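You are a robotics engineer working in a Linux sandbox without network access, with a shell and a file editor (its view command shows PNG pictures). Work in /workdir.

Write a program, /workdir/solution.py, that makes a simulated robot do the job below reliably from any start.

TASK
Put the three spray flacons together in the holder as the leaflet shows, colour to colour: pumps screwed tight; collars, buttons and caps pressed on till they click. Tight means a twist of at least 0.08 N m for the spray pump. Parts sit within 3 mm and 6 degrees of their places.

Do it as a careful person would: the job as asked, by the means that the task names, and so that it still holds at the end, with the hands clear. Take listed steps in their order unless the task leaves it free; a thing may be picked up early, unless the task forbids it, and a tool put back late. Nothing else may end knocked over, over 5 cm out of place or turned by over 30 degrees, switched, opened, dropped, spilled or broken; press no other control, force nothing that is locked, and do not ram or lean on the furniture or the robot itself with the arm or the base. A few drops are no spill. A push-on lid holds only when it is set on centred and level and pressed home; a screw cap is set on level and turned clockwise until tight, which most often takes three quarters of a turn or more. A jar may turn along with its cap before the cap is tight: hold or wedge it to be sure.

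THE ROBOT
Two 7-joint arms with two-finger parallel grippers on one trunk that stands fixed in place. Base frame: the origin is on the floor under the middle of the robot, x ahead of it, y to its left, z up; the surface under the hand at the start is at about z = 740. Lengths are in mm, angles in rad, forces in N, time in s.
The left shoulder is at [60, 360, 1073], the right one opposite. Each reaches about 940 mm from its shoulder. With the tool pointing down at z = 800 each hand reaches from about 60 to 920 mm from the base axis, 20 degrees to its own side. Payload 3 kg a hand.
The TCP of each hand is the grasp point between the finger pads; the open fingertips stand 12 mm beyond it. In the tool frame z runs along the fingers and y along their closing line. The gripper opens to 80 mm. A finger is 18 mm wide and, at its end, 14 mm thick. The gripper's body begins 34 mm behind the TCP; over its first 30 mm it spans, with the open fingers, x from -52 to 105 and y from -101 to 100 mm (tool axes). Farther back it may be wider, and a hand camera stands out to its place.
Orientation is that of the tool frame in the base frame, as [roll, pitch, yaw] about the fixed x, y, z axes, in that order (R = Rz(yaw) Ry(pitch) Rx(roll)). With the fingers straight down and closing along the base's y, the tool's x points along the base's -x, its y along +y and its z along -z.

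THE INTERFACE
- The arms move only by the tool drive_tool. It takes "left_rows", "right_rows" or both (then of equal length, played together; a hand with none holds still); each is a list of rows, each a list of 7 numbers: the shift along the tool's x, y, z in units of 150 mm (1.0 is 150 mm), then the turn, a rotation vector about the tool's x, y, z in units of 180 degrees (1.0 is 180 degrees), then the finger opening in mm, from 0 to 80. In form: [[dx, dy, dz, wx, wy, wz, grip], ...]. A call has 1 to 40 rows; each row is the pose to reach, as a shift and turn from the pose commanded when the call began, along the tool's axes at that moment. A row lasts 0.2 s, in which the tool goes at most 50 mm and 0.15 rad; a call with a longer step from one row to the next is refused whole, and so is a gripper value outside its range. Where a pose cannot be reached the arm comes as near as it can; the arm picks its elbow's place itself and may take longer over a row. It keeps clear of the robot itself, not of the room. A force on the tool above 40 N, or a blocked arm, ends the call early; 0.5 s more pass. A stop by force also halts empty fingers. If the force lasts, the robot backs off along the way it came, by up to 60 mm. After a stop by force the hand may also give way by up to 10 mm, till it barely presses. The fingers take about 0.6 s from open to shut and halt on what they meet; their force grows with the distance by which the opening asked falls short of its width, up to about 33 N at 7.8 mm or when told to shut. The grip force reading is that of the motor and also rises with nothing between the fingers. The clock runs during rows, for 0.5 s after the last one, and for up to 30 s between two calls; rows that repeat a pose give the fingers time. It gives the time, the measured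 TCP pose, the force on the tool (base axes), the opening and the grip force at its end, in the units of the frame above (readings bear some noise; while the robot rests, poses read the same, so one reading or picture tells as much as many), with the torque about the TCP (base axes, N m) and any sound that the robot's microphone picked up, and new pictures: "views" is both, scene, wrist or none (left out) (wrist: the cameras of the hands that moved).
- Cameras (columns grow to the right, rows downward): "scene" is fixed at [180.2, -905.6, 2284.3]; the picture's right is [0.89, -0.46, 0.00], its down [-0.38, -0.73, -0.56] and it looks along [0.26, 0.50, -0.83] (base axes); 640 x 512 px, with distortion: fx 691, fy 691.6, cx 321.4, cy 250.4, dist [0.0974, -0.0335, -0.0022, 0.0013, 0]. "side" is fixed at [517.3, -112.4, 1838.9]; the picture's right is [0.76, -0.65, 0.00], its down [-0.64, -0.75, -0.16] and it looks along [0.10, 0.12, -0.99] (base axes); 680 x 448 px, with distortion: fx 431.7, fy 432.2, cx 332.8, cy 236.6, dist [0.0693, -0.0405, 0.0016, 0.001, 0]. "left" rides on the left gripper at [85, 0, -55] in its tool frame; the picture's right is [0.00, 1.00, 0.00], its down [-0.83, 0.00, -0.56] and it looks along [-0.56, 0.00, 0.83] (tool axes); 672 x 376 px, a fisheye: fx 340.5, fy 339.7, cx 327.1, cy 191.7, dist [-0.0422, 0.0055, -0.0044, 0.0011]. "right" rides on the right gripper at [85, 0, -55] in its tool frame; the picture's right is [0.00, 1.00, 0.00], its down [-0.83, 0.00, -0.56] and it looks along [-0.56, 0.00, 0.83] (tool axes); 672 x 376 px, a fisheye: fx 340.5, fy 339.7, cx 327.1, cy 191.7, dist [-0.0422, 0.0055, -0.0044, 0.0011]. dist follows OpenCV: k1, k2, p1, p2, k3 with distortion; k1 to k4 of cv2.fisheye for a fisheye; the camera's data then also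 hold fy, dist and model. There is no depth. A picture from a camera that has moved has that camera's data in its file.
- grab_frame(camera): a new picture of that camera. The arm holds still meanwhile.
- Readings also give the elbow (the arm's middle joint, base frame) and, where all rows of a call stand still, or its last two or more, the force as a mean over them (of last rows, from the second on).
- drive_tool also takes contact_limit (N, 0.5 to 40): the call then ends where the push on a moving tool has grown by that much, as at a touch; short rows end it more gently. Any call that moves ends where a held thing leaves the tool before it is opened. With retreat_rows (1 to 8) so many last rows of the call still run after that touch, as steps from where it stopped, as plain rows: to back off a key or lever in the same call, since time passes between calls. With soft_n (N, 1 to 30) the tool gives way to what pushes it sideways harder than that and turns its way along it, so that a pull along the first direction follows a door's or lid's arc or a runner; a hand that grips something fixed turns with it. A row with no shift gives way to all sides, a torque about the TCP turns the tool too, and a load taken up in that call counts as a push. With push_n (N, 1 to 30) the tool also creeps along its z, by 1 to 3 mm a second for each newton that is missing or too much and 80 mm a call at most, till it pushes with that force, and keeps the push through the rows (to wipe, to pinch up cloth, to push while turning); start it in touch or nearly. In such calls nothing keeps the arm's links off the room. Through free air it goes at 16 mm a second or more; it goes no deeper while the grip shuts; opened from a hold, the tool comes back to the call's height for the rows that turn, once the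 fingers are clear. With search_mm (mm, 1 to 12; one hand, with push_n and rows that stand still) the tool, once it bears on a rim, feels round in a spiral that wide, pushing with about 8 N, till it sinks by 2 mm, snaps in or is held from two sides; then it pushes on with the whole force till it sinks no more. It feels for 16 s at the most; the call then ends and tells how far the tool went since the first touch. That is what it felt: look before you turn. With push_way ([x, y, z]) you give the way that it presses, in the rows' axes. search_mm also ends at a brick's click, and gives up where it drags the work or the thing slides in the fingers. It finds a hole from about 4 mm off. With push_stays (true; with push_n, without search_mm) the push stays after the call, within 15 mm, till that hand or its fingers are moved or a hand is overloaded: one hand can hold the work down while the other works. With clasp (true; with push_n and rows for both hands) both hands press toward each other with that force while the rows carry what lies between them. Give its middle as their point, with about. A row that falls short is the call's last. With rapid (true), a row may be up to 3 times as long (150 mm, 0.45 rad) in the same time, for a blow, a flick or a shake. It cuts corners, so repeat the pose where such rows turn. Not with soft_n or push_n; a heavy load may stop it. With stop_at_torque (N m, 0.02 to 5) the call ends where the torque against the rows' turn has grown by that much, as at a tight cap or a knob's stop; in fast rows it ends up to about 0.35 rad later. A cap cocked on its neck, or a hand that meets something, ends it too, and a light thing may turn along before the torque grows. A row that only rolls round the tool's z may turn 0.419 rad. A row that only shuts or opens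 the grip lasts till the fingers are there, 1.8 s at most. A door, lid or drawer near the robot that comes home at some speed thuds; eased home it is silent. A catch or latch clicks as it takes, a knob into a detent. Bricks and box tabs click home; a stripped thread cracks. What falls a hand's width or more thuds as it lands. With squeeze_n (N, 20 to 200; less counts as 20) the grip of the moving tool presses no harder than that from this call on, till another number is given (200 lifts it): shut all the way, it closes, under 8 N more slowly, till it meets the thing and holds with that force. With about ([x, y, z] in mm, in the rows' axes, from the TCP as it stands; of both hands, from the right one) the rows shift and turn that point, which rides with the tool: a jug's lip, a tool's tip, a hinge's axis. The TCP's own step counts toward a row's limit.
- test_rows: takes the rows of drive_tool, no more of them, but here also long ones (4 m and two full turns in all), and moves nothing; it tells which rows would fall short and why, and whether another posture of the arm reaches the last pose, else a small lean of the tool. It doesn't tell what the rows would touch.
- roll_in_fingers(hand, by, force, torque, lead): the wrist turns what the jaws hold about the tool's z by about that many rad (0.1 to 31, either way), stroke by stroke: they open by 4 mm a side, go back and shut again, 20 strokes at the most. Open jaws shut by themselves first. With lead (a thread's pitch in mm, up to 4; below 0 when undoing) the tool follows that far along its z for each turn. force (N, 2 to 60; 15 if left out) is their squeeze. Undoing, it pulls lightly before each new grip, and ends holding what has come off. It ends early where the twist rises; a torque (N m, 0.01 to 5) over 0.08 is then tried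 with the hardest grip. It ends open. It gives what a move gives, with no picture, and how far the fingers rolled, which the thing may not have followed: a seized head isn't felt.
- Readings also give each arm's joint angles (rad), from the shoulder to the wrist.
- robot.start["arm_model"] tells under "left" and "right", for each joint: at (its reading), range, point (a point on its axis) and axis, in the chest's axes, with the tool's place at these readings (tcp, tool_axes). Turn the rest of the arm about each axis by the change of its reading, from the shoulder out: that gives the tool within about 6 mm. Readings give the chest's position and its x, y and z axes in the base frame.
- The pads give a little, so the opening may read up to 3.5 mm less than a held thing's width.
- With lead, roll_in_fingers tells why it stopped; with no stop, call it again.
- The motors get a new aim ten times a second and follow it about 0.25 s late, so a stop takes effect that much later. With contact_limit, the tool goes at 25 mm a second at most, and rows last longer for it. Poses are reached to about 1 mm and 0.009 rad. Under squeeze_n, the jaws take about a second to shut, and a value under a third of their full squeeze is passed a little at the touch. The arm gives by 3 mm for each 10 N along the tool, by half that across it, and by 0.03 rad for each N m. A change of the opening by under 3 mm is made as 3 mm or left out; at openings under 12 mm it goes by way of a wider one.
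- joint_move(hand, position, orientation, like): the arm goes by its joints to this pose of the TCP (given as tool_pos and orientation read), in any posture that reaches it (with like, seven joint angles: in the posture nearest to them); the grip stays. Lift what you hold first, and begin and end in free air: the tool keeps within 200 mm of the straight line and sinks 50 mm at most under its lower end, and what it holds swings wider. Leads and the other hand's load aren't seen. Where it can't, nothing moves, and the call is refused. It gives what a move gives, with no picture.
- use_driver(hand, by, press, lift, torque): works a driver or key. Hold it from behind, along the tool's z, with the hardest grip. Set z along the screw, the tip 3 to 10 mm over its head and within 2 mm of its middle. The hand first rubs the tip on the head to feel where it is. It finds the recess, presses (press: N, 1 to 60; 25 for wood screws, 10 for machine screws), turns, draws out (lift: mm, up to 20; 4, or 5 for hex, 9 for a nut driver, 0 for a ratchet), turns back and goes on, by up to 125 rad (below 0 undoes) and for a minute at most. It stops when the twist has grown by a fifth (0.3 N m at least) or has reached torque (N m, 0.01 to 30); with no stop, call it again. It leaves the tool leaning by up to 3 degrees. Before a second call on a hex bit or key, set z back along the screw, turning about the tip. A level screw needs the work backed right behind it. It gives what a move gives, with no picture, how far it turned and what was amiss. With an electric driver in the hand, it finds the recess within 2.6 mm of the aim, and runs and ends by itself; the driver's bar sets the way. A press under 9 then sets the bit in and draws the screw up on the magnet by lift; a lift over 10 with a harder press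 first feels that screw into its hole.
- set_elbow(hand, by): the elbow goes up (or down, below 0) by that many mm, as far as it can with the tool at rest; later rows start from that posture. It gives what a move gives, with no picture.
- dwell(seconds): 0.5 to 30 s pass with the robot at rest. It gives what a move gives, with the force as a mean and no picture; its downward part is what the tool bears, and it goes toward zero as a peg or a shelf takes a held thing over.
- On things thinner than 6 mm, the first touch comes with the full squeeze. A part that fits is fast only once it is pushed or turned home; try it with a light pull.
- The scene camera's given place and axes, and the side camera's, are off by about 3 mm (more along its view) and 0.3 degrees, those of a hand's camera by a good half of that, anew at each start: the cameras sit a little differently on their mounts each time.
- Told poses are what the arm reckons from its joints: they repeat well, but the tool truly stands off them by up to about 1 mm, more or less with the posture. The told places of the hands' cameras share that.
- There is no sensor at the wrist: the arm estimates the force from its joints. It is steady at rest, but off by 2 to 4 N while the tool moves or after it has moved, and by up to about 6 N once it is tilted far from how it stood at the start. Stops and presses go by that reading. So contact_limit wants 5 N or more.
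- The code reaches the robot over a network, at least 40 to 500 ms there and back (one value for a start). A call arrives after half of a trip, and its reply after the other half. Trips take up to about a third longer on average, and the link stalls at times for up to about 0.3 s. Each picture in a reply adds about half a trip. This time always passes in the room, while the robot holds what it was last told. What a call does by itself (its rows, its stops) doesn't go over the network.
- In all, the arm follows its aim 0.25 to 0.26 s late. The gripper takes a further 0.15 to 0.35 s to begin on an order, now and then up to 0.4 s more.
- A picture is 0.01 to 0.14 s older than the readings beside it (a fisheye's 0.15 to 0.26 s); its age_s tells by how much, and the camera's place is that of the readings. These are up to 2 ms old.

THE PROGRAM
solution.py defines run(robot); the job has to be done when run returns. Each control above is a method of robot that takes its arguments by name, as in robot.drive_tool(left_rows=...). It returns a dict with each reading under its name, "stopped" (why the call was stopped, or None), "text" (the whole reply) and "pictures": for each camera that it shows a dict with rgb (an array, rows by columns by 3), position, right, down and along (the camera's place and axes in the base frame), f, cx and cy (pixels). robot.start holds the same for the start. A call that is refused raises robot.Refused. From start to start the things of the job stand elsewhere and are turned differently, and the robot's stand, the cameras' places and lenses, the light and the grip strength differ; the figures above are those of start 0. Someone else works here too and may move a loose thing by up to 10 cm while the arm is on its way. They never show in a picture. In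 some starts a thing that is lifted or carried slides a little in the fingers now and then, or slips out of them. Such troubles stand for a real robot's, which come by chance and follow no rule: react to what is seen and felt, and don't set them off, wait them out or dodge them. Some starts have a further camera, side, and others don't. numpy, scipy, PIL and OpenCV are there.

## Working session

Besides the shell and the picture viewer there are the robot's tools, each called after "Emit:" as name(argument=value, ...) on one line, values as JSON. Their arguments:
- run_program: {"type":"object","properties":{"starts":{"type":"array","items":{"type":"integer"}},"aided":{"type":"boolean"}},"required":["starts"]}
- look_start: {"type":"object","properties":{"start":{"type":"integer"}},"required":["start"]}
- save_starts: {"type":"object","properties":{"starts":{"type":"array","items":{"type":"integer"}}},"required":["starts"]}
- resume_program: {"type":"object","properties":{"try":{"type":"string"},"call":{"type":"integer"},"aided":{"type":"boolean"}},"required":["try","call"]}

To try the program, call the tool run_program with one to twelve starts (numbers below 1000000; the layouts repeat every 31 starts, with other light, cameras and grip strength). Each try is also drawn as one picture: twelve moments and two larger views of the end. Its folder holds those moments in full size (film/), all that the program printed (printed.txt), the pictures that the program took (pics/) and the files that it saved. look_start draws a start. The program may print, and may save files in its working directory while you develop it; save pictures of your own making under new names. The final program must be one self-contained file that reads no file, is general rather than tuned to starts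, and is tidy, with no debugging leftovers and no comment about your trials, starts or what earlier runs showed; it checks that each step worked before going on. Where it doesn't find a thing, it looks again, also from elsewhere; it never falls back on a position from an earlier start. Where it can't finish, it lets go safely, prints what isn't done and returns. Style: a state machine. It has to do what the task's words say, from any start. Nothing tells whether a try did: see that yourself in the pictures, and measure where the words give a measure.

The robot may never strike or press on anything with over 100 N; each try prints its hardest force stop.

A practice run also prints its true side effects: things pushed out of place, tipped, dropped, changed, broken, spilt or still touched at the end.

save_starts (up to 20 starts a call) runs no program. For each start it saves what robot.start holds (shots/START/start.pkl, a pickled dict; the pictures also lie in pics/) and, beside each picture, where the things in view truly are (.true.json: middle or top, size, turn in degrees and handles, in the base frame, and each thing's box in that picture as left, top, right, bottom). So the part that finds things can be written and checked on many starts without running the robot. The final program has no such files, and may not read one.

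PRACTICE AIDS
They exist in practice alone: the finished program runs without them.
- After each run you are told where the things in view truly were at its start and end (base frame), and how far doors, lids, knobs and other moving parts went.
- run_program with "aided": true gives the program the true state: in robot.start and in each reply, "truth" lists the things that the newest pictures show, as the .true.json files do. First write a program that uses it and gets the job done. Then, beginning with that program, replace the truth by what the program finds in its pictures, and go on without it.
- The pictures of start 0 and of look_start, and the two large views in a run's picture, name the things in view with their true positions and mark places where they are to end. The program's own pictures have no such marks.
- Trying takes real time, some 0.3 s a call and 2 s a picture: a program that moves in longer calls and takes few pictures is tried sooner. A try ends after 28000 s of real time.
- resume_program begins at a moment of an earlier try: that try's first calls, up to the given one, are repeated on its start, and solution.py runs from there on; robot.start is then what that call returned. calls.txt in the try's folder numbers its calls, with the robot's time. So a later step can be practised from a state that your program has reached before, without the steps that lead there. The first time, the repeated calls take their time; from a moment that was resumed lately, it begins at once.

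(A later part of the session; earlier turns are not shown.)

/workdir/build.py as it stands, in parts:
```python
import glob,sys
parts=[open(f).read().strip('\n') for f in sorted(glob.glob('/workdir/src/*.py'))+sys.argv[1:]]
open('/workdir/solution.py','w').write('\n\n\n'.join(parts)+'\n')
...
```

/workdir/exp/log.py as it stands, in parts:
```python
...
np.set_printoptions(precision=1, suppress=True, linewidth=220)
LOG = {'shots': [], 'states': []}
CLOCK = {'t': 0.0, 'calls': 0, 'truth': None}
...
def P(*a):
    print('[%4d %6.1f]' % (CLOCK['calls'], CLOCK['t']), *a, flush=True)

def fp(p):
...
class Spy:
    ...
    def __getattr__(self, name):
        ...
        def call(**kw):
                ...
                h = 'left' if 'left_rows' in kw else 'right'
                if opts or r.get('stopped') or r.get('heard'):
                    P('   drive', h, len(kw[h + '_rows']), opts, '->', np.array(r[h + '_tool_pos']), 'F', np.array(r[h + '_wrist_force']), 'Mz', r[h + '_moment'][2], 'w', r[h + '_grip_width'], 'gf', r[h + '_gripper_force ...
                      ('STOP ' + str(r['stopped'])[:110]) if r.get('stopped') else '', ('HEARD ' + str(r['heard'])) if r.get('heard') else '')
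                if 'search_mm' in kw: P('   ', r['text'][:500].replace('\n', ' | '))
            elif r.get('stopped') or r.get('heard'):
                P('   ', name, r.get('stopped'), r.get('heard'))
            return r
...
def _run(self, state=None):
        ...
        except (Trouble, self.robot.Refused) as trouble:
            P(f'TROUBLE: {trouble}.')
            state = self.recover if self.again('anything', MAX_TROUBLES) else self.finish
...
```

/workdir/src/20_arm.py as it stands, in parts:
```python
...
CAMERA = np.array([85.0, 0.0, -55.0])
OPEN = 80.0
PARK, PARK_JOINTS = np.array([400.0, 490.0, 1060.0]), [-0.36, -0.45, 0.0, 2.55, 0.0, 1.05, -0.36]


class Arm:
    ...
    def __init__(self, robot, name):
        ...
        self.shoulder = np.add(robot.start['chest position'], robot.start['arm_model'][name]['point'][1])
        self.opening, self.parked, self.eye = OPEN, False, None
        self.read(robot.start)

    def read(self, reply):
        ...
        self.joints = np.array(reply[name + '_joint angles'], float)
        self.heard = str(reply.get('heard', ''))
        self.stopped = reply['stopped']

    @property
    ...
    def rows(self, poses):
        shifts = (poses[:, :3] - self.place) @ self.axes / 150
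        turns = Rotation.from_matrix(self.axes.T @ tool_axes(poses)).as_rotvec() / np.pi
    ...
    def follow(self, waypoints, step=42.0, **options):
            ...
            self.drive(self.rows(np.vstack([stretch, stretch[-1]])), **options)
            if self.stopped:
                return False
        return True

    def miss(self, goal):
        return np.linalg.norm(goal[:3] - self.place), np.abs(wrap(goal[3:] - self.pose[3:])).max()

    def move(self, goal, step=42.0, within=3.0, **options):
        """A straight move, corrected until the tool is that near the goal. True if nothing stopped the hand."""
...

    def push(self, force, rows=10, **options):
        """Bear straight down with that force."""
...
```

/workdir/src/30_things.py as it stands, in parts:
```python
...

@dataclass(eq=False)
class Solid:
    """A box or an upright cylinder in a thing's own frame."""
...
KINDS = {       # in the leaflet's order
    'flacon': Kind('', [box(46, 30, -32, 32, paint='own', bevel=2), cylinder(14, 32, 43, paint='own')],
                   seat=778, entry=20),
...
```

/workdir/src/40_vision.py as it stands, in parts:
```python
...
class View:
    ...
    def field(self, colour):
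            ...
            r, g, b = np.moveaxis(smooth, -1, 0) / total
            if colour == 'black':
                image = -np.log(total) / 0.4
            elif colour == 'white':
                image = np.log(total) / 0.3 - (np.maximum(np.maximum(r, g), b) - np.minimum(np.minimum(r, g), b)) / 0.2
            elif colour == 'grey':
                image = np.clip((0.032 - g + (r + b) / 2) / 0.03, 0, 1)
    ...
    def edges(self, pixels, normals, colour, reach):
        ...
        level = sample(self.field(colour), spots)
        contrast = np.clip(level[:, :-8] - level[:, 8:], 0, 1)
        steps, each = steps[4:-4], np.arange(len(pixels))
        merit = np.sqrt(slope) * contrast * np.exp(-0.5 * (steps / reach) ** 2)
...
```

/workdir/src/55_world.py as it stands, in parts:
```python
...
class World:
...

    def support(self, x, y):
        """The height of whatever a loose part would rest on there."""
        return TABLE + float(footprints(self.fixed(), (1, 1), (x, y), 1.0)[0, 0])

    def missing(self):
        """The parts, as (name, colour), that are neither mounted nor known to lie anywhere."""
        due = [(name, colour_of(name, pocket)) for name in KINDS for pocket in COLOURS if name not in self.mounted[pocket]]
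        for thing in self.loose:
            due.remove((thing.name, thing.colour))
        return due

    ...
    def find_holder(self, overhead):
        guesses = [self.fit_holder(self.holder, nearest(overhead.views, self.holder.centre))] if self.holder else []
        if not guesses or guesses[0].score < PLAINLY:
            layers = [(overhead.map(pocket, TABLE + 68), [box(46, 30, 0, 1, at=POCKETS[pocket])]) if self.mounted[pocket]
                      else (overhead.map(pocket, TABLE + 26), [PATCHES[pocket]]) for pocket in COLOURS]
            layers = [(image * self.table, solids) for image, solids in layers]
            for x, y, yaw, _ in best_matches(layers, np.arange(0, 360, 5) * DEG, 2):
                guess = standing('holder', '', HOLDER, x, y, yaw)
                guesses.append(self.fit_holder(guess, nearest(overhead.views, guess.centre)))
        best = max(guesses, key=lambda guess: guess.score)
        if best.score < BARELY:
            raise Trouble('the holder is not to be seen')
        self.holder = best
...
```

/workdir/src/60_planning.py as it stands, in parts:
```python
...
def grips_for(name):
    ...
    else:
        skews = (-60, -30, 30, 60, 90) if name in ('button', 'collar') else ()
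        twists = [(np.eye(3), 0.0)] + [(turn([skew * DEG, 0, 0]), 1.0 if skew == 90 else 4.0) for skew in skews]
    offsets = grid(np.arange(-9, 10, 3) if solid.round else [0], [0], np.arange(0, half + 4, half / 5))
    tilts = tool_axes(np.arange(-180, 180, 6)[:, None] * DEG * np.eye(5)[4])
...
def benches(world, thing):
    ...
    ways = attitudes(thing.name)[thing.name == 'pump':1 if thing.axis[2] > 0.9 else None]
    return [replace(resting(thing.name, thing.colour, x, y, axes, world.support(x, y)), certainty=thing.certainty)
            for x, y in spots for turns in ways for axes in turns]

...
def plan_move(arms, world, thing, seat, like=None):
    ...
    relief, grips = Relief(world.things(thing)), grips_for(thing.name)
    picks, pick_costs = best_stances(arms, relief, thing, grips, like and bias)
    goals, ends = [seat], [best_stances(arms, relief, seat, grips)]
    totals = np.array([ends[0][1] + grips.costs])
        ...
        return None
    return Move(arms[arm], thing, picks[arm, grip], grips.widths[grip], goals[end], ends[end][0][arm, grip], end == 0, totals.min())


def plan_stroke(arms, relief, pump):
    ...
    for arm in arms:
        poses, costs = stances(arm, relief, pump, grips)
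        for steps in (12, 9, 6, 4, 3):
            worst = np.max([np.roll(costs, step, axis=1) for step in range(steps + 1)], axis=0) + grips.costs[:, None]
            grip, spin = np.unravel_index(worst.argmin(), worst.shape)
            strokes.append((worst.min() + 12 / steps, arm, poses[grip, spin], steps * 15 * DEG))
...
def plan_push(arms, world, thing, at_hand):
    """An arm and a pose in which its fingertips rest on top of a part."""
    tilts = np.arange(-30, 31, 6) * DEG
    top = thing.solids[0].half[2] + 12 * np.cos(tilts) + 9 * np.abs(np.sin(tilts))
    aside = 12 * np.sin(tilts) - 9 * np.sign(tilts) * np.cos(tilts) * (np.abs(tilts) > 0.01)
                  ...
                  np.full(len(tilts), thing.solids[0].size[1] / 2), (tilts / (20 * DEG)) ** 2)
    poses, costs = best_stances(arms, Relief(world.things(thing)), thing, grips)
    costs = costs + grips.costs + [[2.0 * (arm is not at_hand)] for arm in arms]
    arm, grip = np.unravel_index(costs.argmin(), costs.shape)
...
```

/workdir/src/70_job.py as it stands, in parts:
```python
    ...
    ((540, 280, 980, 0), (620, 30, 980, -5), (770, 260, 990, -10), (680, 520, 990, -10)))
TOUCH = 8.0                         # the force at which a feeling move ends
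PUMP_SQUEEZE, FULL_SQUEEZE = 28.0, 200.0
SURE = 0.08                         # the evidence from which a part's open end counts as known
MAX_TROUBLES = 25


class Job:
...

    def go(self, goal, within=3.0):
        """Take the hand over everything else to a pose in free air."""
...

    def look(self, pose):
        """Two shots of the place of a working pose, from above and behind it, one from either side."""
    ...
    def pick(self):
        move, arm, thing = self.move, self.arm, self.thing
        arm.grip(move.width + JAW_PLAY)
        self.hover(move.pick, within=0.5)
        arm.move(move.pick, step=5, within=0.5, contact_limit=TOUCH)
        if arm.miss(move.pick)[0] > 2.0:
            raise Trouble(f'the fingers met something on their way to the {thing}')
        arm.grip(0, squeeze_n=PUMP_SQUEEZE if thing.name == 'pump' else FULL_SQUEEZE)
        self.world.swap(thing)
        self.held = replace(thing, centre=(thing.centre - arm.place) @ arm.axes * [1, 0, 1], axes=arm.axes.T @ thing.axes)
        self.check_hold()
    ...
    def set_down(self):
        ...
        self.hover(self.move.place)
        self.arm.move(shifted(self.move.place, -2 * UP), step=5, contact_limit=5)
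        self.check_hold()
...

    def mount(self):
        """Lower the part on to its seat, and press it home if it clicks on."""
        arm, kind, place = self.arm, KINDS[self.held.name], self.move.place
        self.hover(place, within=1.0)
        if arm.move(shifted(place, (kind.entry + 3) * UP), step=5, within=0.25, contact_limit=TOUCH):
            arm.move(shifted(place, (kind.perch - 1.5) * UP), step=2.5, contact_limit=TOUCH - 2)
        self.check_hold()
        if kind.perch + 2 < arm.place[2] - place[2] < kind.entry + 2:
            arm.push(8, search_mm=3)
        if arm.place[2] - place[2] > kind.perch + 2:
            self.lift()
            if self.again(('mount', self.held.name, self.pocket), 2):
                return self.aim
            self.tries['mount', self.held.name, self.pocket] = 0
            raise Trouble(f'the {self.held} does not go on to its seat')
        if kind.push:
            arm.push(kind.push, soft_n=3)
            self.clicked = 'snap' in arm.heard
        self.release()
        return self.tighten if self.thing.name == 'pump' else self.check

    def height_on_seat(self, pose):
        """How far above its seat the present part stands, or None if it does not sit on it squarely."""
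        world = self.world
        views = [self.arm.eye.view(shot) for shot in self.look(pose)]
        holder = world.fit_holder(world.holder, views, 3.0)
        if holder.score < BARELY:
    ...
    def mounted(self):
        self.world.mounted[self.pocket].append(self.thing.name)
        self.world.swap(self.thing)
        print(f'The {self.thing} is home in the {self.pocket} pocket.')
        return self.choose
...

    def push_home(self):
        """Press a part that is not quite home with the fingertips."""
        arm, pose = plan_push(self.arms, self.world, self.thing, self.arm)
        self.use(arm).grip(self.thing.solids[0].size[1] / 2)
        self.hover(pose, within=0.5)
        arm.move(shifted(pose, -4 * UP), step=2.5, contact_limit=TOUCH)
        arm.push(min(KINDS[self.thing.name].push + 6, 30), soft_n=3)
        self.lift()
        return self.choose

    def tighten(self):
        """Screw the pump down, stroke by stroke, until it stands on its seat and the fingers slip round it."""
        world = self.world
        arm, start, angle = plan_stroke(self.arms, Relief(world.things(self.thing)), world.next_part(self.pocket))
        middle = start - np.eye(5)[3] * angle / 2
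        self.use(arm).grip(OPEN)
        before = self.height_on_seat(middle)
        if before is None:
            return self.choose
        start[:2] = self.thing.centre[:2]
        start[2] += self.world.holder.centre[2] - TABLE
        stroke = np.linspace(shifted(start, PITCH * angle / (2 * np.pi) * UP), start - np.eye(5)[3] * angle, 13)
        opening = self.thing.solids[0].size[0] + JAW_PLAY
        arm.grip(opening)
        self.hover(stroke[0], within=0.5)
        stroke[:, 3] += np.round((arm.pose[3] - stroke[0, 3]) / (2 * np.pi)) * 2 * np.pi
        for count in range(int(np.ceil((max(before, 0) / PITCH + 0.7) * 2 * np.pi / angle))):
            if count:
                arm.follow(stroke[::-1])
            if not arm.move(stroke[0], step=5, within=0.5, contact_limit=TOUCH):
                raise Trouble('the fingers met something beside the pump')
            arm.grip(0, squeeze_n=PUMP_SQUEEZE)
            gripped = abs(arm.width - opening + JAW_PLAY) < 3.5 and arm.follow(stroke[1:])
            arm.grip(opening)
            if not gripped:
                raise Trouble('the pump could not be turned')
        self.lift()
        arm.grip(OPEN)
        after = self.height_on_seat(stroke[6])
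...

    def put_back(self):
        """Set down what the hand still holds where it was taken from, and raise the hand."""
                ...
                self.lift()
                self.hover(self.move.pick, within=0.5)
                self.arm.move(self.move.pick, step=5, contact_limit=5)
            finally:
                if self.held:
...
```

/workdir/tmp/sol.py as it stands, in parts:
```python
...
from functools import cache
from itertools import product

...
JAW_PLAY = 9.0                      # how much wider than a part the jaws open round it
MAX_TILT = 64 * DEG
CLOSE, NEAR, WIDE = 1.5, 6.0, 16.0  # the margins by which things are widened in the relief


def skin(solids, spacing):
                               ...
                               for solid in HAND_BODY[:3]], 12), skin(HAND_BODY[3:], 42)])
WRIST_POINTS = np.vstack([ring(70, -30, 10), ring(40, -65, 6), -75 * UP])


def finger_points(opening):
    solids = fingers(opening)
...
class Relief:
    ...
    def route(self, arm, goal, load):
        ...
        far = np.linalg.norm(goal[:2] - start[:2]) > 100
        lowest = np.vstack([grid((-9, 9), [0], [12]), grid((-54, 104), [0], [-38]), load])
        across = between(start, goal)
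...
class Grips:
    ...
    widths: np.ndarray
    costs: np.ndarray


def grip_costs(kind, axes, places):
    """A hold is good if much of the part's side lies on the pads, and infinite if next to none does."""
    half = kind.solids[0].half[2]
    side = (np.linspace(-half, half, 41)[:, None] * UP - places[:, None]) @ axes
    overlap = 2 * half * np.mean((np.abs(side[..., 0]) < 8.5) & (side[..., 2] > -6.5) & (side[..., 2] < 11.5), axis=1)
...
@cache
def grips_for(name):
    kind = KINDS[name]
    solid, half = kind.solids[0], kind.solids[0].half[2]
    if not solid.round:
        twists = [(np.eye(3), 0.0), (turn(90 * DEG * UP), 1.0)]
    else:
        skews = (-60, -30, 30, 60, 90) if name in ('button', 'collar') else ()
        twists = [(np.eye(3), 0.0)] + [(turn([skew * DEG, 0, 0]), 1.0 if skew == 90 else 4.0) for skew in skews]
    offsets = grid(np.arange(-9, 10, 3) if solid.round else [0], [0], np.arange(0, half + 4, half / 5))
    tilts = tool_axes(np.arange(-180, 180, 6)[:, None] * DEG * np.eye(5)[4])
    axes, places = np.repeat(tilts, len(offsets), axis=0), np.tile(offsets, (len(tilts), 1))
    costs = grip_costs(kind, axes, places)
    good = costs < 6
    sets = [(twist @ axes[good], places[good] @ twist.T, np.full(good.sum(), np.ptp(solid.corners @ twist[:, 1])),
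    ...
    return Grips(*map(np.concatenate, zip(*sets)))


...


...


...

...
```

```bash
cd /workdir; sed -i "s/paint='own', bevel=2), cylinder(14/paint='own', bevel=4.5), cylinder(14/" src/30_things.py; python build.py; cd tmp; cat > a4.py <<'EOF'
from lg import *
from plansim import arms_for
def why(arms,w,t,seat):
    rel,g=Relief(w.things(t)),grips_for(t.name)
    _,pc=best_stances(arms,rel,t,g); _,ec=best_stances(arms,rel,seat,g)
    print(t,t.centre,t.axis,'picks',np.isfinite(pc).sum(1),pc.min(1),'+grip',(pc+g.costs).min(1),'ends',np.isfinite(ec).sum(1),'benches',len(benches(w,t)))
    _,pc=best_stances(arms,Relief(w.things(t)[:1]+w.things(t)[3:]),t,g); print('   no trays',np.isfinite(pc).sum(1),pc.min(1))
    for tr in w.furniture[1:3]: print('   tray-local',tr.local(t.centre),t.axis@tr.axes)
r=Run('019'); j=r.job(790,'finish'); w=j.world
for t in w.loose: why(j.arms,w,t,replace(w.next_part('green' if t.name=='cap' else 'red')))
w=pickle.load(open('w3.pkl','rb')); arms=arms_for(3)
for p in COLOURS: w.mounted[p]=['flacon','pump','collar']
w.loose=[t for t in w.loose if t.name in('button','cap')]
for t in w.loose:
    if t.name=='button': why(arms,w,t,w.next_part('red'))
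EOF
OMP_NUM_THREADS=1 python a4.py
```

```text
red cap [ 593. -377.  761.] [-1.  0.  0.] picks [  0 333] [inf  0.] +grip [inf  0.] ends [727 559] benches 30
   no trays [  0 560] [inf  0.]
   tray-local [-107.  -51.   21.] [-1.  0.  0.]
   tray-local [-237. -644.   21.] [-1.  1.  0.]
green cap [ 829. -169.  751.] [ 1. -0. -0.] picks [0 0] [inf inf] +grip [inf inf] ends [727 559] benches 30
   no trays [  0 125] [inf  0.]
   tray-local [130. 157.  11.] [ 1. -0. -0.]
   tray-local [  27. -474.   11.] [ 1. -0. -0.]
black button [ 856. -393.  744.] [0. 0. 1.] picks [0 0] [inf inf] +grip [inf inf] ends [502 452] benches 3
   no trays [0 0] [inf inf]
   tray-local [156. -68.   4.] [0. 0. 1.]
   tray-local [  20. -700.    4.] [0. 0. 1.]
black button [ 745. -349.  752.] [0. 0. 1.] picks [ 0 58] [inf  0.] +grip [inf  0.] ends [376 502] benches 3
   no trays [  0 363] [inf  0.]
   tray-local [ -7. -22.  12.] [0. 0. 1.]
   tray-local [   1. -661.   12.] [0. 0. 1.]
black button [ 781. -470.  746.] [-0. -0. -1.] picks [0 0] [inf inf] +grip [inf inf] ends [376 502] benches 30
   no trays [0 0] [inf inf]
   tray-local [  29. -144.    6.] [ 0.  0. -1.]
   tray-local [  43. -781.    6.] [ 0.  0. -1.]
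black button [ 696. -474.  746.] [-1. -1. -0.] picks [  0 123] [inf  0.] +grip [inf  4.] ends [376 502] benches 30
   no trays [  0 892] [inf  0.]
   tray-local [ -56. -148.    6.] [-1. -1. -0.]
   tray-local [ -41. -789.    6.] [-1. -1. -0.]
```

```bash
cd /workdir; python - <<'EOF'
def sub(p,old,new):
    s=open(p).read(); assert s.count(old)==1,(p,old,s.count(old)); open(p,'w').write(s.replace(old,new))
def cut(p,a,b,new):
    s=open(p).read(); i=s.index(a); j=s.index(b,i); open(p,'w').write(s[:i]+new+s[j:])
A='src/20_arm.py'
sub(A,"""        self.opening, self.parked, self.eye = OPEN, False, None
""","""        self.opening, self.parked, self.eye = OPEN, False, None
        self.clicks = 0
""")
sub(A,"""        self.heard = str(reply.get('heard', ''))
        self.stopped = reply['stopped']
""","""        self.clicks += 'snap' in str(reply.get('heard'))
        self.stopped = reply['stopped']
        self.lag = np.zeros(3)      # how far the commanded place is taken to lie from the measured one
""")
sub(A,"(poses[:, :3] - self.place) @ self.axes / 150","(poses[:, :3] - self.place - self.lag) @ self.axes / 150")
sub(A,"""            if self.stopped:
                return False
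        return True

    def miss""","""            if self.stopped:
                return False
            if self.miss(stretch[-1])[0] < 3:
                self.lag = (stretch[-1, :3] - self.place) / 2
        return True

    def miss""")
cut(A,"    def move(self","    def push(self",'''    def move(self, goal, step=42.0, **options):
        """A straight move. True if nothing stopped the hand."""
        yaw = self.pose[3]
        return self.follow([np.r_[goal[:3], yaw + wrap(goal[3] - yaw), goal[4]]], step, **options)

    def feel(self, goal, step=5.0):
        """A slow move that ends at a touch. True if it met nothing."""
        return self.move(goal, step, contact_limit=TOUCH)

    def grip(self, opening, **options):
        if abs(opening - self.width) > 1 or opening != self.opening:
            self.opening, lag = float(opening), self.lag
            self.drive([[0.0] * 6 + [self.opening]], **options)
            self.lag = lag

    def spin(self, angle, opening, **options):
        """Turn about the vertical through the TCP, then open or shut the fingers. True if nothing stopped the hand."""
        tilt = self.pose[4] if abs(self.pose[4]) > 2 * DEG else 0.0
        rotvec = -angle / np.pi * np.array([np.sin(tilt), 0, np.cos(tilt)])
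        steps = int(np.ceil(abs(angle) / (0.14 if tilt else 0.39)))
        rows = [[0.0] * 3 + (rotvec * min(k / steps, 1)).tolist() + [self.opening] for k in range(1, steps + 2)]
        self.opening = float(opening)
        self.drive(rows + [rows[-1][:6] + [self.opening]], **options)
        return not self.stopped

''')
sub(A,"OPEN = 80.0\n","OPEN = 80.0\nTOUCH = 7.0                         # the force at which a feeling move ends\n")

V='src/40_vision.py'
sub(V,"""        contrast = np.clip(level[:, :-8] - level[:, 8:], 0, 1)
""","""        contrast = level[:, :-8] - level[:, 8:]
        if colour == 'white':       # in shade it may be darker than what is behind it
            contrast = np.maximum(contrast, -0.8 * contrast * sample(self.field('pale'), spots[:, :-8]))
        contrast = np.clip(contrast, 0, 1)
""")
sub(V,"""            if colour == 'black':
                image = -np.log(total) / 0.4
            elif colour == 'white':
                image = np.log(total) / 0.3 - (np.maximum(np.maximum(r, g), b) - np.minimum(np.minimum(r, g), b)) / 0.2
""","""            tint = np.maximum(np.maximum(r, g), b) - np.minimum(np.minimum(r, g), b)
            if colour == 'black':
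                image = -np.log(total) / 0.4
            elif colour == 'white':
                image = np.log(total) / 0.3 - tint / 0.2
            elif colour == 'pale':
                image = np.clip((0.07 - tint) / 0.03, 0, 1)
""")

W='src/55_world.py'
cut(W,"    def support(self","    def missing(self",'''    def support(self, x, y):
        """The height of whatever a loose part would rest on there."""
        return TABLE + float(footprints([*self.furniture, self.holder], (1, 1), (x, y), 1.0)[0, 0])

    def settled(self, thing):
        """A loose part, put at the very height at which it has to rest if it was seen close to that."""
        rested = resting(thing.name, thing.colour, *thing.centre[:2], thing.axes, self.support(*thing.centre[:2]))
        return replace(thing, centre=rested.centre) if abs(rested.centre[2] - thing.centre[2]) < 5 else thing

''')
cut(W,"        guesses = [self.fit_holder(self.holder, nearest","        best = max(guesses, key=lambda guess: guess.score)\n        if best.score < BARELY:\n            raise Trouble('the holder",
'''        layers = [(overhead.map(pocket, TABLE + 68), [box(46, 30, 0, 1, at=POCKETS[pocket])]) if self.mounted[pocket]
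                  else (overhead.map(pocket, TABLE + 26), [PATCHES[pocket]]) for pocket in COLOURS]
        matches = best_matches([(image * self.table, solids) for image, solids in layers], np.arange(0, 360, 5) * DEG, 2)
        guesses = [standing('holder', '', HOLDER, x, y, yaw) for x, y, yaw, _ in matches] + [self.holder] * bool(self.holder)
        guesses = [self.fit_holder(guess, nearest(overhead.views, guess.centre)) for guess in guesses]
''')

P='src/60_planning.py'
sub(P,"""        skews = (-60, -30, 30, 60, 90) if name in ('button', 'collar') else ()
""","""        skews = {'pump': (), 'cap': (90,)}.get(name, (-60, -30, 30, 60, 90))
""")
sub(P,"np.arange(0, half + 4, half / 5))","np.arange(-half * solid.round, half + 4, half / 5))")
sub(P,"""    return [replace(resting(thing.name, thing.colour, x, y, axes, world.support(x, y)), certainty=thing.certainty)
            for x, y in spots for turns in ways for axes in turns]""","""    return [resting(thing.name, thing.colour, x, y, axes, world.support(x, y) + 1.5)
            for x, y in spots for turns in ways for axes in turns]""")
sub(P,"""    picks, pick_costs = best_stances(arms, relief, thing, grips, like and bias)
""","""    settled = world.settled(thing)
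    picks, pick_costs = best_stances(arms, relief, settled, grips, like and bias)
""")
sub(P,"""    return Move(arms[arm], thing, picks[arm, grip], grips.widths[grip], goals[end], ends[end][0][arm, grip], end == 0, totals.min())
""","""    sag = np.clip(thing.centre - settled.centre, -1.5, 1.5)     # an arm stands a little off its told height
    return Move(arms[arm], replace(thing, centre=settled.centre + sag), shifted(picks[arm, grip], sag),
                grips.widths[grip], goals[end], ends[end][0][arm, grip], end == 0, totals.min())
""")
sub(P,"""        poses, costs = stances(arm, relief, pump, grips)
        for steps in (12, 9, 6, 4, 3):
""","""        poses, costs = stances(arm, relief, pump, grips)
        costs = costs + 0.5 * (np.abs(poses[..., 4]) > DEG)     # an upright hand may turn faster
        for steps in (12, 9, 6, 4, 3):
""")
sub(P,"best_stances(arms, Relief(world.things(thing)), thing, grips)\n    costs = costs + grips.costs + [[2.0","best_stances(arms, Relief(others), thing, grips)\n    costs = costs + grips.costs + [[2.0")
sub(P,"""    tilts = np.arange(-30, 31, 6) * DEG
""","""    others = [other for other in world.things() if np.linalg.norm(other.centre[:2] - thing.centre[:2]) > 20]
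    tilts = np.arange(-30, 31, 6) * DEG
""")

J='src/70_job.py'
sub(J,"TOUCH = 8.0                         # the force at which a feeling move ends\n","")
cut(J,"    def go(self, goal","    def look(self",'''    def go(self, goal):
        """Take the hand over everything else to a pose in free air."""
        arm = self.arm
        arrived = arm.follow(Relief(self.world.things()).route(arm, goal, self.load()))
        if not arrived or arm.miss(goal)[0] > 2.5 and not arm.move(goal):
            raise Trouble(f'the {arm.name} hand was stopped ({arm.stopped})')
        if np.any(np.array(arm.miss(goal)) > (3.0, 0.05)):
            raise Trouble(f'the {arm.name} hand did not get where it was sent')

    def hover(self, pose):
        """Go to just above a working pose."""
        self.go(Relief(self.world.things()).raised(self.arm, pose, self.load()))

''')
sub(J,"""        move, arm, thing = self.move, self.arm, self.thing
        arm.grip(move.width + JAW_PLAY)
        self.hover(move.pick, within=0.5)
        arm.move(move.pick, step=5, within=0.5, contact_limit=TOUCH)
        if arm.miss(move.pick)[0] > 2.0:
""","""        move, arm, thing = self.move, self.arm, self.move.thing
        arm.grip(move.width + JAW_PLAY)
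        self.hover(move.pick)
        arm.feel(move.pick)
        if arm.miss(move.pick)[0] > 3.0:
""")
sub(J,"        self.world.swap(thing)\n        self.held = replace(thing, centre=(thing.centre","        self.world.swap(self.thing)\n        self.held = replace(thing, centre=(thing.centre")
sub(J,"self.arm.move(shifted(self.move.place, -2 * UP), step=5, contact_limit=5)","self.arm.feel(shifted(self.move.place, -2.5 * UP), step=3)")
cut(J,"    def mount(self","    def height_on_seat",'''    def mount(self):
        """Lower the part on to its seat, and press it home if it clicks on."""
        arm, kind, place = self.arm, KINDS[self.held.name], self.move.place
        clicks, caught = arm.clicks, place[2] + kind.perch + 2.5
        self.hover(place)
        if arm.feel(shifted(place, (kind.entry + 3) * UP)):
            arm.feel(shifted(place, kind.perch * UP), step=2.5)
            arm.push(TOUCH, rows=3)
            self.check_hold()
            if arm.place[2] < place[2] - 3.5:
                raise Trouble(f'the {self.held} finds nothing to sit on')
            if kind.push and arm.place[2] < caught:
                arm.push(kind.push, soft_n=3)
            if arm.clicks == clicks and (kind.push or arm.place[2] > caught):
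                arm.push(max(kind.push, 8), search_mm=3)
        self.check_hold()
        if arm.clicks == clicks and arm.place[2] > caught:
            self.lift()
            if self.again(('mount', self.held.name, self.pocket), 2):
                return self.aim
            self.tries['mount', self.held.name, self.pocket] = 0
            raise Trouble(f'the {self.held} does not go on to its seat')
        self.release()
        return self.mounted() if arm.clicks > clicks else self.tighten if self.thing.name == 'pump' else self.check

''')
cut(J,"    def push_home(self","    def put_back(self",'''    def push_home(self):
        """Press a part that is not quite home with the fingertips."""
        arm, pose = plan_push(self.arms, self.world, self.thing, self.arm)
        clicks = arm.clicks
        self.use(arm).grip(self.thing.solids[0].size[1] / 2)
        self.hover(pose)
        arm.feel(shifted(pose, -2 * UP), step=2.5)
        arm.push(min(KINDS[self.thing.name].push + 6, 30), soft_n=3)
        self.lift()
        return self.mounted() if arm.clicks > clicks else self.choose

    def tighten(self):
        """Screw the pump down, stroke by stroke, until it stands on its seat and the fingers slip round it."""
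        world, seat = self.world, self.world.next_part(self.pocket)
        arm, start, angle = plan_stroke(self.arms, Relief(world.things(self.thing)), seat)
        middle = start - np.eye(5)[3] * angle / 2
        self.use(arm).grip(OPEN)
        before = self.height_on_seat(middle)
        if before is None:
            return self.choose
        start[:3] = self.thing.centre + (start[2] - seat.centre[2] - before + 0.5) * UP
        width = self.thing.solids[0].size[0]
        arm.grip(width + JAW_PLAY)
        self.hover(start)
        if not arm.feel(start):
            raise Trouble('the fingers met something beside the pump')
        arm.grip(0, squeeze_n=PUMP_SQUEEZE)
        for left in reversed(range(int(np.ceil((max(before, 0) / PITCH + SPARE_TURNS) * 2 * np.pi / angle)))):
            turned = abs(arm.width - width) < 3.5 and arm.spin(-angle, width + JAW_PLAY)
            if not turned or left and not arm.spin(angle, 0):
                arm.grip(width + JAW_PLAY)
                raise Trouble('the pump could not be turned')
        self.lift()
        arm.grip(OPEN)
        after = self.height_on_seat(middle)
        return self.mounted() if after is not None and after < 0.8 else self.choose

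''')
sub(J,"""                self.hover(self.move.pick, within=0.5)
                self.arm.move(self.move.pick, step=5, contact_limit=5)
""","""                self.hover(self.move.pick)
                self.arm.feel(self.move.pick)
""")
sub(J,"MAX_TROUBLES = 25\n","SPARE_TURNS = 0.7                   # how much further a pump is turned than its height calls for\nMAX_TROUBLES = 25\n")
EOF
python build.py; cd tmp; OMP_NUM_THREADS=1 python a4.py | grep -v tray;  OMP_NUM_THREADS=1 python a1.py; (OMP_NUM_THREADS=1 python plansim.py 3 6 25 28 29 0 14 22 > p1.txt 2>&1 &) 
```

```text
red cap [ 593. -377.  761.] [-1.  0.  0.] picks [   0 2726] [inf  0.] +grip [inf  0.] ends [790 599] benches 30
green cap [ 829. -169.  751.] [ 1. -0. -0.] picks [   0 1591] [inf  1.] +grip [inf  2.] ends [790 599] benches 30
black button [ 856. -393.  744.] [0. 0. 1.] picks [0 0] [inf inf] +grip [inf inf] ends [502 452] benches 3
black button [ 745. -349.  752.] [0. 0. 1.] picks [ 0 58] [inf  0.] +grip [inf  0.] ends [376 502] benches 3
black button [ 781. -470.  746.] [-0. -0. -1.] picks [0 5] [inf  0.] +grip [inf  1.] ends [376 502] benches 30
black button [ 696. -474.  746.] [-1. -1. -0.] picks [  0 145] [inf  0.] +grip [inf  4.] ends [376 502] benches 30
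```

View /workdir/tmp/o.png

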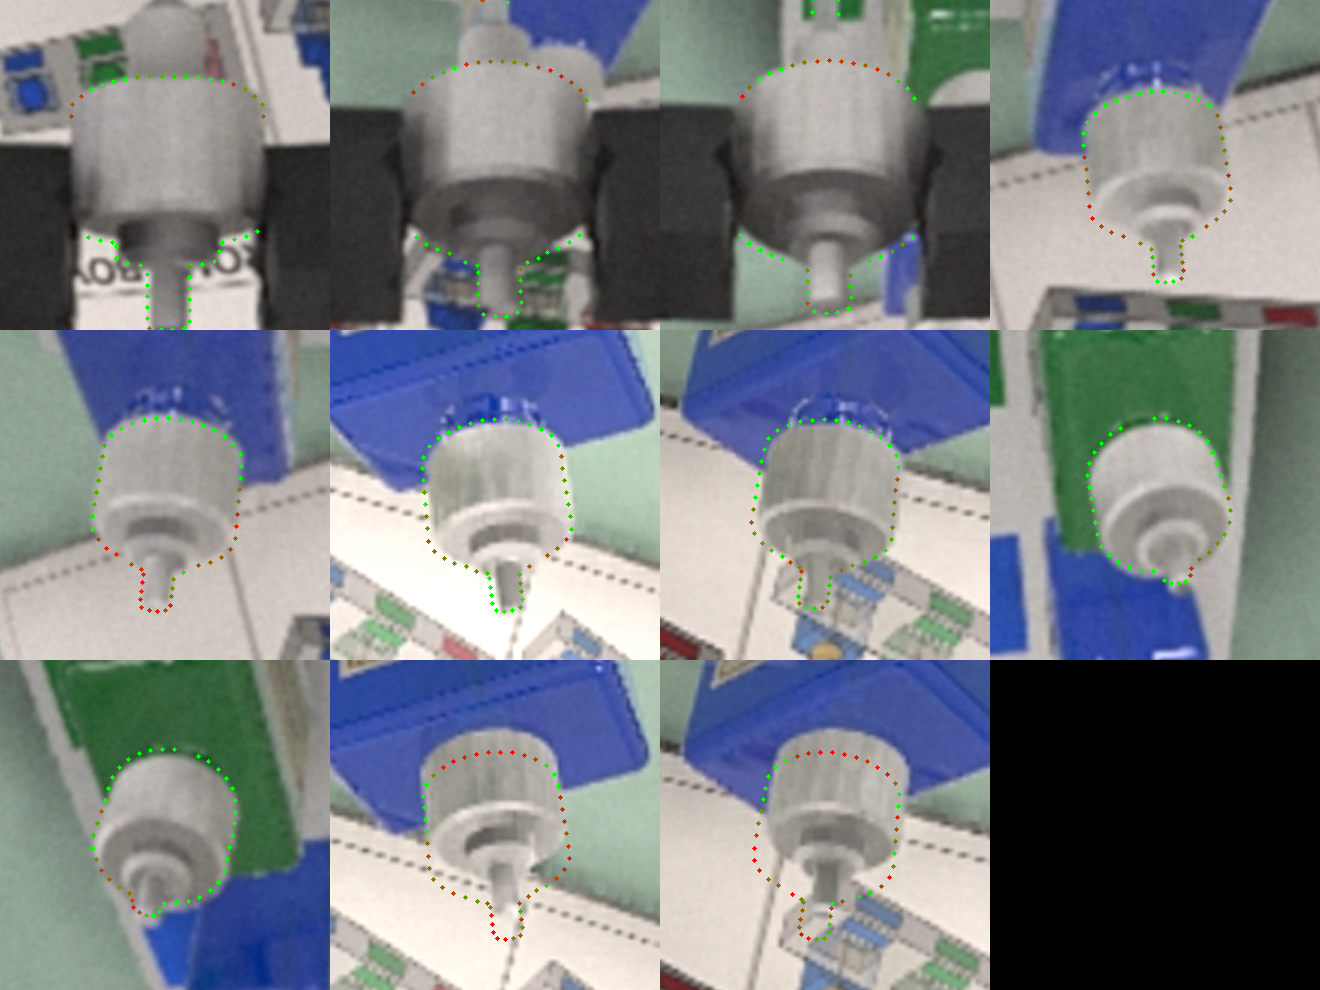

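```bash
cd /workdir; python - <<'EOF'
p='exp/log.py'; s=open(p).read()
s=s.replace("""    print('[%4d %6.1f]' % (CLOCK['calls'], CLOCK['t']), *a, flush=True)
""","""    if 'f' not in CLOCK: CLOCK['f'] = open('log.txt', 'w')
    _print('[%d %.0f]' % (CLOCK['calls'], CLOCK['t']), *a, flush=True, file=CLOCK['f'])

_print = print
def print(*a):
    P(*a)
    if ' is home in ' not in a[0]: _print(*a)
""")
s=s.replace("P(f'TROUBLE: {trouble}.')","print(f'TROUBLE {CLOCK[\"state\"]} {CLOCK[\"calls\"]}: {trouble}.')")
s=s.replace("if opts or r.get('stopped') or r.get('heard'):\n                    P('   drive', h, len(kw[h + '_rows']), opts,","LOG['calls'].append((CLOCK['calls'], CLOCK.get('state'), h, kw[h + '_rows'][-1], opts, {k[len(h) + 1:]: v for k, v in r.items() if k.startswith(h)}, r.get('stopped')))\n                if opts or r.get('stopped') or r.get('heard') or CLOCK.get('state') == 'tighten' and not any(kw[h + '_rows'][-1][:3]):\n                    P('   ', h[0], len(kw[h + '_rows']), ' '.join('%s=%s' % (k[:6], v) for k, v in opts.items()),")
s=s.replace("LOG = {'shots': [], 'states': []}","LOG = {'shots': [], 'states': [], 'calls': []}")
s=s.replace("'w', r[h + '_grip_width'], 'gf', r[h + '_gripper_force'],","'w', r[h + '_grip_width'],")
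s=s.replace("str(r['stopped'])[:110]","str(r['stopped']).split('):')[-1][:70]")
s=s.replace("                if 'search_mm' in kw: P('   ', r['text'][:500].replace('\\n', ' | '))\n","")
open(p,'w').write(s)
EOF
python build.py exp/log.py; python tmp/t_log.py 2>&1 | tail -3; sleep 240; cat tmp/p1.txt
```

```text
    f = getattr(self._r, name)
AttributeError: 'R' object has no attribute 'joint_move'

3 flL2 flL1 flL0 puL1 (r180,0) puL0 (l135,12) puL0 (l180,0) coR1 coR1 coR6 buR0 buR1 buR16 >R11 >R11 >R11 >R11 caR7 >R3 caR6 caR4 203s
```

```bash
cd /workdir; cat tmp/p1.txt; pgrep -af plansim
```

```text
3 flL2 flL1 flL0 puL1 (r180,0) puL0 (l135,12) puL0 (l180,0) coR1 coR1 coR6 buR0 buR1 buR16 >R11 >R11 >R11 >R11 caR7 >R3 caR6 caR4 203s
6 flL1 flL0 flL0 puL1 (r180,0) puL0 (r180,0) puL0 (l180,0) coR1 coR1 coR1 buR0 buR1 buR13 >R11 >R11 >R11 >R11 caR5 caL5 caR6 151s
25 flL0 flL0 flL0 puL0 (r180,0) puL0 (r180,0) puL0 (r180,0) coR0 coR1 coR2 buR0 buR0 buL11 >L11 >L11 >L11 >L11 caR3 caR7 >L3 caR5 168s
FAIL cap red [864. -52. 755.] [10. -1.  0.]
28 flL1 flL0 flL0 puL0 (l90,17) puL0 (l180,0) puL0 (l180,0) coR3 coR2 coR2 buL0 buR1 buL12 >R11 >R11 >R11 >R11 !!cap caR7 >L3 caR8 >L3 227s
29 flL1 flL0 flL0 puL0 (r180,0) puL0 (l180,0) puL0 (l180,0) coR1 coR1 coR1 buR0 buL0 buR11 >L11 >L11 >L11 >L11 caR4 caR9 >R4 caR9 >L3 220s
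0 flL2 flL0 flL0 puL2 (l59,29) puL0 (l180,0) puL0 (r180,0) coR2 coR1 coR1 buR6 >R1 buR0 buR1 caR5 caR8 >L3 caR5 43s
14 flR1 flL0 flL2 puL2 (r90,24) puL0 (r180,0) puL0 (r180,0) coR2 coR1 coR0 buR1 buR0 buR1 caR7 >R3 caR8 >R3 caR3 60s
22 flL3 flL0 flL0 puL2 (l45,29) puL0 (l135,18) puL0 (l180,0) coR7 coR3 coR2 buR6 >L2 buL0 buL1 caR8 >L4 caR5 caL8 >L3 59s
```

```bash
cd /workdir; cat > tmp/ed.py <<'EOF'
def sub(p,old,new):
    p='/workdir/src/'+p; s=open(p).read(); assert s.count(old)==1,(p,old,s.count(old)); open(p,'w').write(s.replace(old,new))
def cut(p,a,b,new):
    p='/workdir/src/'+p; s=open(p).read(); i=s.index(a); j=s.index(b,i); open(p,'w').write(s[:i]+new+s[j:])
H,G,A,T,V,S,W,P,J='00_head.py 10_geometry.py 20_arm.py 30_things.py 40_vision.py 50_survey.py 55_world.py 60_planning.py 70_job.py'.split()
EOF
cd tmp; python - <<'EOF'
from ed import *
sub(H,"from itertools import product","from itertools import combinations, product")
sub(P,"""    costs: np.ndarray


def grip_costs""","""    costs: np.ndarray

    def __getitem__(self, which):
        return Grips(self.axes[which], self.places[which], self.widths[which], self.costs[which])


def grip_costs""")
cut(P,"@cache\ndef grips_for","def stances(",'''@cache
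def grips_for(name):
    """Grips across the part at every tilt; and, for one that lies in a tight spot, along it or askew."""
    kind = KINDS[name]
    solid, (radius, _, half) = kind.solids[0], kind.solids[0].half
    if solid.round:
        skews = {'pump': (), 'cap': (90,)}.get(name, (-60, -30, 30, 60, 90))
        twists = [(turn([skew * DEG, 0, 0]), 1.0 if skew == 90 else 4.0, (-108, -90, -72, 72, 90, 108)) for skew in skews]
    else:
        twists = [(turn(90 * DEG * UP), 1.0, range(-180, 180, 6))]
    sets = []
    for twist, extra, tilts in [(np.eye(3), 0.0, range(-180, 180, 6)), *twists]:
        for axes in tool_axes(np.array(tilts)[:, None] * DEG * np.eye(5)[4]):
            clear = max(np.max(FINGERTIPS @ axes[0] * np.sign(axes[0, 2])) + 0.7 - radius, 0) * -np.sign(axes[0, 2])
            places = grid(np.r_[-9:10:3, clear] if solid.round else [0], [0], np.arange(-half, half + 4, half / 5))
            costs = grip_costs(kind, axes, places)
            count = np.sum(costs < 6)
            sets.append((np.tile(twist @ axes, (count, 1, 1)), places[costs < 6] @ twist.T,
                         np.full(count, np.ptp(solid.corners @ twist[:, 1])), costs[costs < 6] + extra))
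    return Grips(*map(np.concatenate, zip(*sets)))


''')
sub(P,"""def finger_points(opening):""","""FINGERTIPS = grid((-9, 9), [0], [12])


def finger_points(opening):""")
sub(P,"-75 * UP])\n\n\nFINGERTIPS","-75 * UP])\nFINGERTIPS")
sub(P,"np.vstack([grid((-9, 9), [0], [12]), grid((-54","np.vstack([FINGERTIPS, grid((-54")
sub(P,"world.support(x, y) + 1.5)","world.support(x, y))")
sub(P,"""@dataclass
class Move:""",'''def shortlist(name, grips, costs):
    """The grips worth trying at a bench: of each tilt, the best for each two places between which the part may go."""
    tips = grips.places[:, None] + FINGERTIPS @ grips.axes.transpose(0, 2, 1)
    for turns, drop in product(attitudes(name), (0, DROP)):
        ups = turns[0, 2] * np.array([[1, 1, 1], [-1, -1, 1]])
        floor = (KINDS[name].solids[0].corners @ ups[0]).min() - drop
        fits = ((tips @ ups.T).min(1) > floor + 0.65) & (grips.axes[..., 2] @ ups.T < -np.cos(MAX_TILT))
        costs = [*costs, np.where(fits.any(1), 0, np.inf)]
    chosen = []
    for total in (grips.costs + a + b for a, b in combinations(costs, 2)):
        order = np.argsort(total)[:np.isfinite(total).sum()]
        chosen.extend(order[np.unique(grips.axes[order], axis=0, return_index=True)[1]])
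    return np.unique(np.int32(chosen))


@dataclass
class Move:''')
cut(P,"    goals, ends = [seat], [best_stances","    end, arm, grip = np.unravel_index(totals",'''    goals, ends = [seat], [best_stances(arms, relief, seat, grips)]
    totals = np.array([ends[0][1] + grips.costs])
    if (pick_costs + totals).min() > REGRIP + 1.5 and np.isfinite(pick_costs.min()):
        few = shortlist(thing.name, grips, [*pick_costs, *ends[0][1]])
        grips, picks, pick_costs = grips[few], picks[:, few], pick_costs[:, few]
        goals += benches(world, thing)
        ends = [best_stances(arms, relief, replace(goal, centre=goal.centre + DROP * (goal is not seat) * UP), grips) for goal in goals]
        arrivals = np.array([costs for _, costs in ends]) + grips.costs
        departures = np.array([best_stances(arms, relief, goal, grips)[1] for goal in goals])
        onward = np.r_[0, np.full(len(goals) - 1, np.inf)]
        for _ in range(3):
            totals = arrivals + onward[:, None, None]
            onward[1:] = (departures + totals.min(0)).min((1, 2))[1:] + REGRIP
    totals = totals + pick_costs
''')
sub(P,"REGRIP = 4.0                        # what a further carry costs\n","")
sub(P,"MAX_TILT = 64 * DEG\n","MAX_TILT = 64 * DEG\nREGRIP = 4.0                        # what a further carry costs\nDROP = 2.5                          # how far over the table the fingers may have to let a part go\n")
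sub(P,"    final: bool\n    cost: float\n\n\n\n\n","    final: bool\n    cost: float\n\n\n")
sub(P,"""    centred = (np.abs(grips.places[:, 0]) < 1) & (grips.costs < 3)
    grips = Grips(grips.axes[centred], grips.places[centred], grips.widths[centred], grips.costs[centred])
""","""    grips = grips[(grips.places[:, 0] == 0) & (grips.costs < 3)]
""")
sub(J,"shifted(self.move.place, -2.5 * UP), step=3","shifted(self.move.place, -(DROP + 1) * UP), step=3")
EOF
cd ..; python build.py; cd tmp; OMP_NUM_THREADS=1 python -c "
from sol import *
print([len(grips_for(n).costs) for n in KINDS])"; OMP_NUM_THREADS=1 python plansim.py 3 | tail -12;  OMP_NUM_THREADS=1 python plansim.py 28 | tail -12
```

```text
[472, 3624, 7510, 7692, 3692]
gold collar   right [ 773. -176.  756.]   91   6 -> [778. -63. 826.]   18   6 w24 cost 0.9  0.5s
gold collar   right [ 811. -326.  762.]   93 -12 -> [770.  11. 826.]  154 -12 w24 cost 0.6  0.5s
gold collar   right [ 905. -177.  758.] -160 -29 -> [762.  85. 828.] -176 -29 w24 cost 6.3  0.7s
black button  right [ 746. -347.  761.]  104   6 -> [775. -64. 844.]   18   6 w13 cost 0.1  0.6s
black button  right [ 782. -472.  756.]   93 -11 -> [773.  11. 845.] -176 -12 w13 cost 0.9  0.5s
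black button  right [ 696. -477.  753.]   81   0 -> [602. 155. 755.]   40   0 w17 cost 16.0 BENCH 1.5s
black button  left  [606. 152. 756.]  -80 -41 -> [767.  95. 841.] -101  48 w13 cost 6.5  1.7s
red cap       right [ 807. -402.  761.]   34   0 -> [617. -54. 758.]   80   0 w30 cost 7.1 BENCH 1.2s
red cap       right [615. -65. 758.]   80 -41 -> [775. -67. 829.]   94  48 w30 cost 2.8  0.4s
green cap     right [ 641. -380.  767.]   94 -41 -> [764.   9. 844.]   18  48 w30 cost 5.8  1.3s
blue cap      right [ 815. -286.  764.]   53  29 -> [762.  87. 844.]  154 -59 w30 cost 4.5  0.4s
3 flL2 flL1 flL0 puL1 (r180,0) puL0 (l135,12) puL0 (l180,0) coR1 coR1 coR6 buR0 buR1 buR16 >L6 caR7 >R3 caR6 caR4 12s
gold collar   right [ 741. -179.  764.]   78  24 -> [749. 123. 828.]   36  24 w24 cost 1.7  0.6s
gold collar   right [ 801. -258.  762.]  128 -18 -> [689. 169. 826.] -158 -18 w24 cost 1.6  0.6s
black button  left  [ 635. -109.  762.] -135  11 -> [808.  77. 845.]  -22  11 w13 cost 0.3  0.7s
black button  right [ 853. -177.  756.]    0  17 -> [749. 123. 845.]   36  18 w13 cost 1.2  0.5s
black button  right [ 536. -239.  756.]  -18 -35 -> [684. 162. 841.]   51  54 w13 cost 9.1  1.7s
ROUTE button the right hand finds no free way
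FAIL cap red [864. -52. 755.] [10. -1.  0.]
green cap     right [ 774. -334.  755.]  127   0 -> [579.  18. 758.]  139   0 w30 cost 7.0 BENCH 1.3s
green cap     left  [582.  15. 758.]  -40 -35 -> [750. 126. 844.] -113  54 w30 cost 2.9  0.4s
blue cap      right [ 858. -304.  755.] -167 -12 -> [612. -85. 764.]   59 -12 w30 cost 8.0 BENCH 1.3s
blue cap      left  [605. -98. 764.] -120 -35 -> [692. 172. 844.] -128  54 w30 cost 2.7  0.5s
28 flL1 flL0 flL0 puL0 (l90,17) puL0 (l180,0) puL0 (l180,0) coR3 coR2 coR2 buL0 buR1 buR9 !!cap caR7 >L3 caR8 >L3 11s
```

```bash
cd /workdir/tmp; export OMP_NUM_THREADS=1; python plansim.py $(seq 0 15) > p1.txt 2>&1 & python plansim.py $(seq 16 30) > p2.txt 2>&1; wait; cat p1.txt p2.txt | sed 's/fl[LR][01] //g; s/pu[LR][01] //g; s/([lr]180,0) //g; s/co[LR][012] //g; s/bu[LR][012] //g'; ls ../shots/28/pics/*.png
```

```text
0 flL2 puL2 (l59,29) buR6 >R1 caR5 caR9 >L3 caR5 10s
1 (l180,-12) (l180,-12) coR4 >L0 caR7 >L3 caR8 >R3 caR3 16s
2 flL2 (r90,18) caR3 caR8 >L4 caR10 >L3 12s
3 flL2 (l135,12) coR6 buR16 >L6 caR7 >R3 caR6 caR4 18s
4 flL2 flL4 >R0 (l135,12) (r135,18) buR5 caR8 >L3 caR9 >L4 caR7 >R3 17s
5 (l180,-12) caL3 caR8 >R4 caL10 14s
6 buR16 >L6 caR5 caL5 caR6 21s
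7 flL3 flL4 caR7 >R3 caR8 >R0 caR4 16s
8 (l180,-6) caR5 caR9 >R3 caR5 11s
9 caR9 >R3 caL4 caR7 15s
10 (l135,12) caR7 >L3 caR5 caR3 11s
11 coR3 caR8 >L3 caR9 >L3 caR4 11s
FAIL cap green [ 949. -340.  755.] [9. 3. 0.]
12 flL2 flL2 caR7 >L3 !!cap caR3 10s
13 caR6 caR8 >L4 caR9 >L3 14s
14 flL2 puL2 (r90,24) caR7 >R3 caR9 >R3 caR3 11s
15 flL2 (l90,24) buR3 caR10 >L4 caR7 >R3 caL5 14s
16 (l90,18) (l180,-5) coR4 caR9 >L4 caL4 caR4 9s
17 flL3 flL3 (r90,18) caR3 caR3 caR6 9s
18 caR4 caR3 caR4 13s
19 caR7 >L3 caR8 >L3 caR4 17s
20 (r135,0) caR8 >L3 caR8 >R4 caR3 15s
FAIL collar red [ 910. -159.  748.] [ 0.  0. 10.]
21 flL2 (l90,18) (l135,0) !!collar buR5 >L0 caR9 >L3 caR4 caR3 10s
22 flL3 puL2 (l45,29) (l135,18) coR7 coR3 buR6 >L2 caR8 >L4 caR5 caR8 >L3 11s
23 flL2 (l90,24) caR9 >R4 caR7 >L3 caR6 15s
24 caR8 >L4 caR8 >R4 caL3 16s
25 buL12 >L6 caR3 caR7 >L3 caR5 17s
26 (r90,18) caR8 >L4 caR4 caR8 >R3 13s
27 flL3 (r135,24) (l90,12) coR3 buR8 caR9 >R3 caR5 caR4 9s
ROUTE button the right hand finds no free way
FAIL cap red [864. -52. 755.] [10. -1.  0.]
28 (l90,17) coR3 buR9 !!cap caR7 >L3 caR8 >L3 13s
29 buL7 caR4 caR10 >L4 caR9 >L3 16s
30 (l90,18) coR5 >L1 buL4 caR9 >L4 caR6 caR3 14s
../shots/28/pics/000_left.png
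../shots/28/pics/000_right.png
../shots/28/pics/000_scene.png
../shots/28/pics/000_side.png
```

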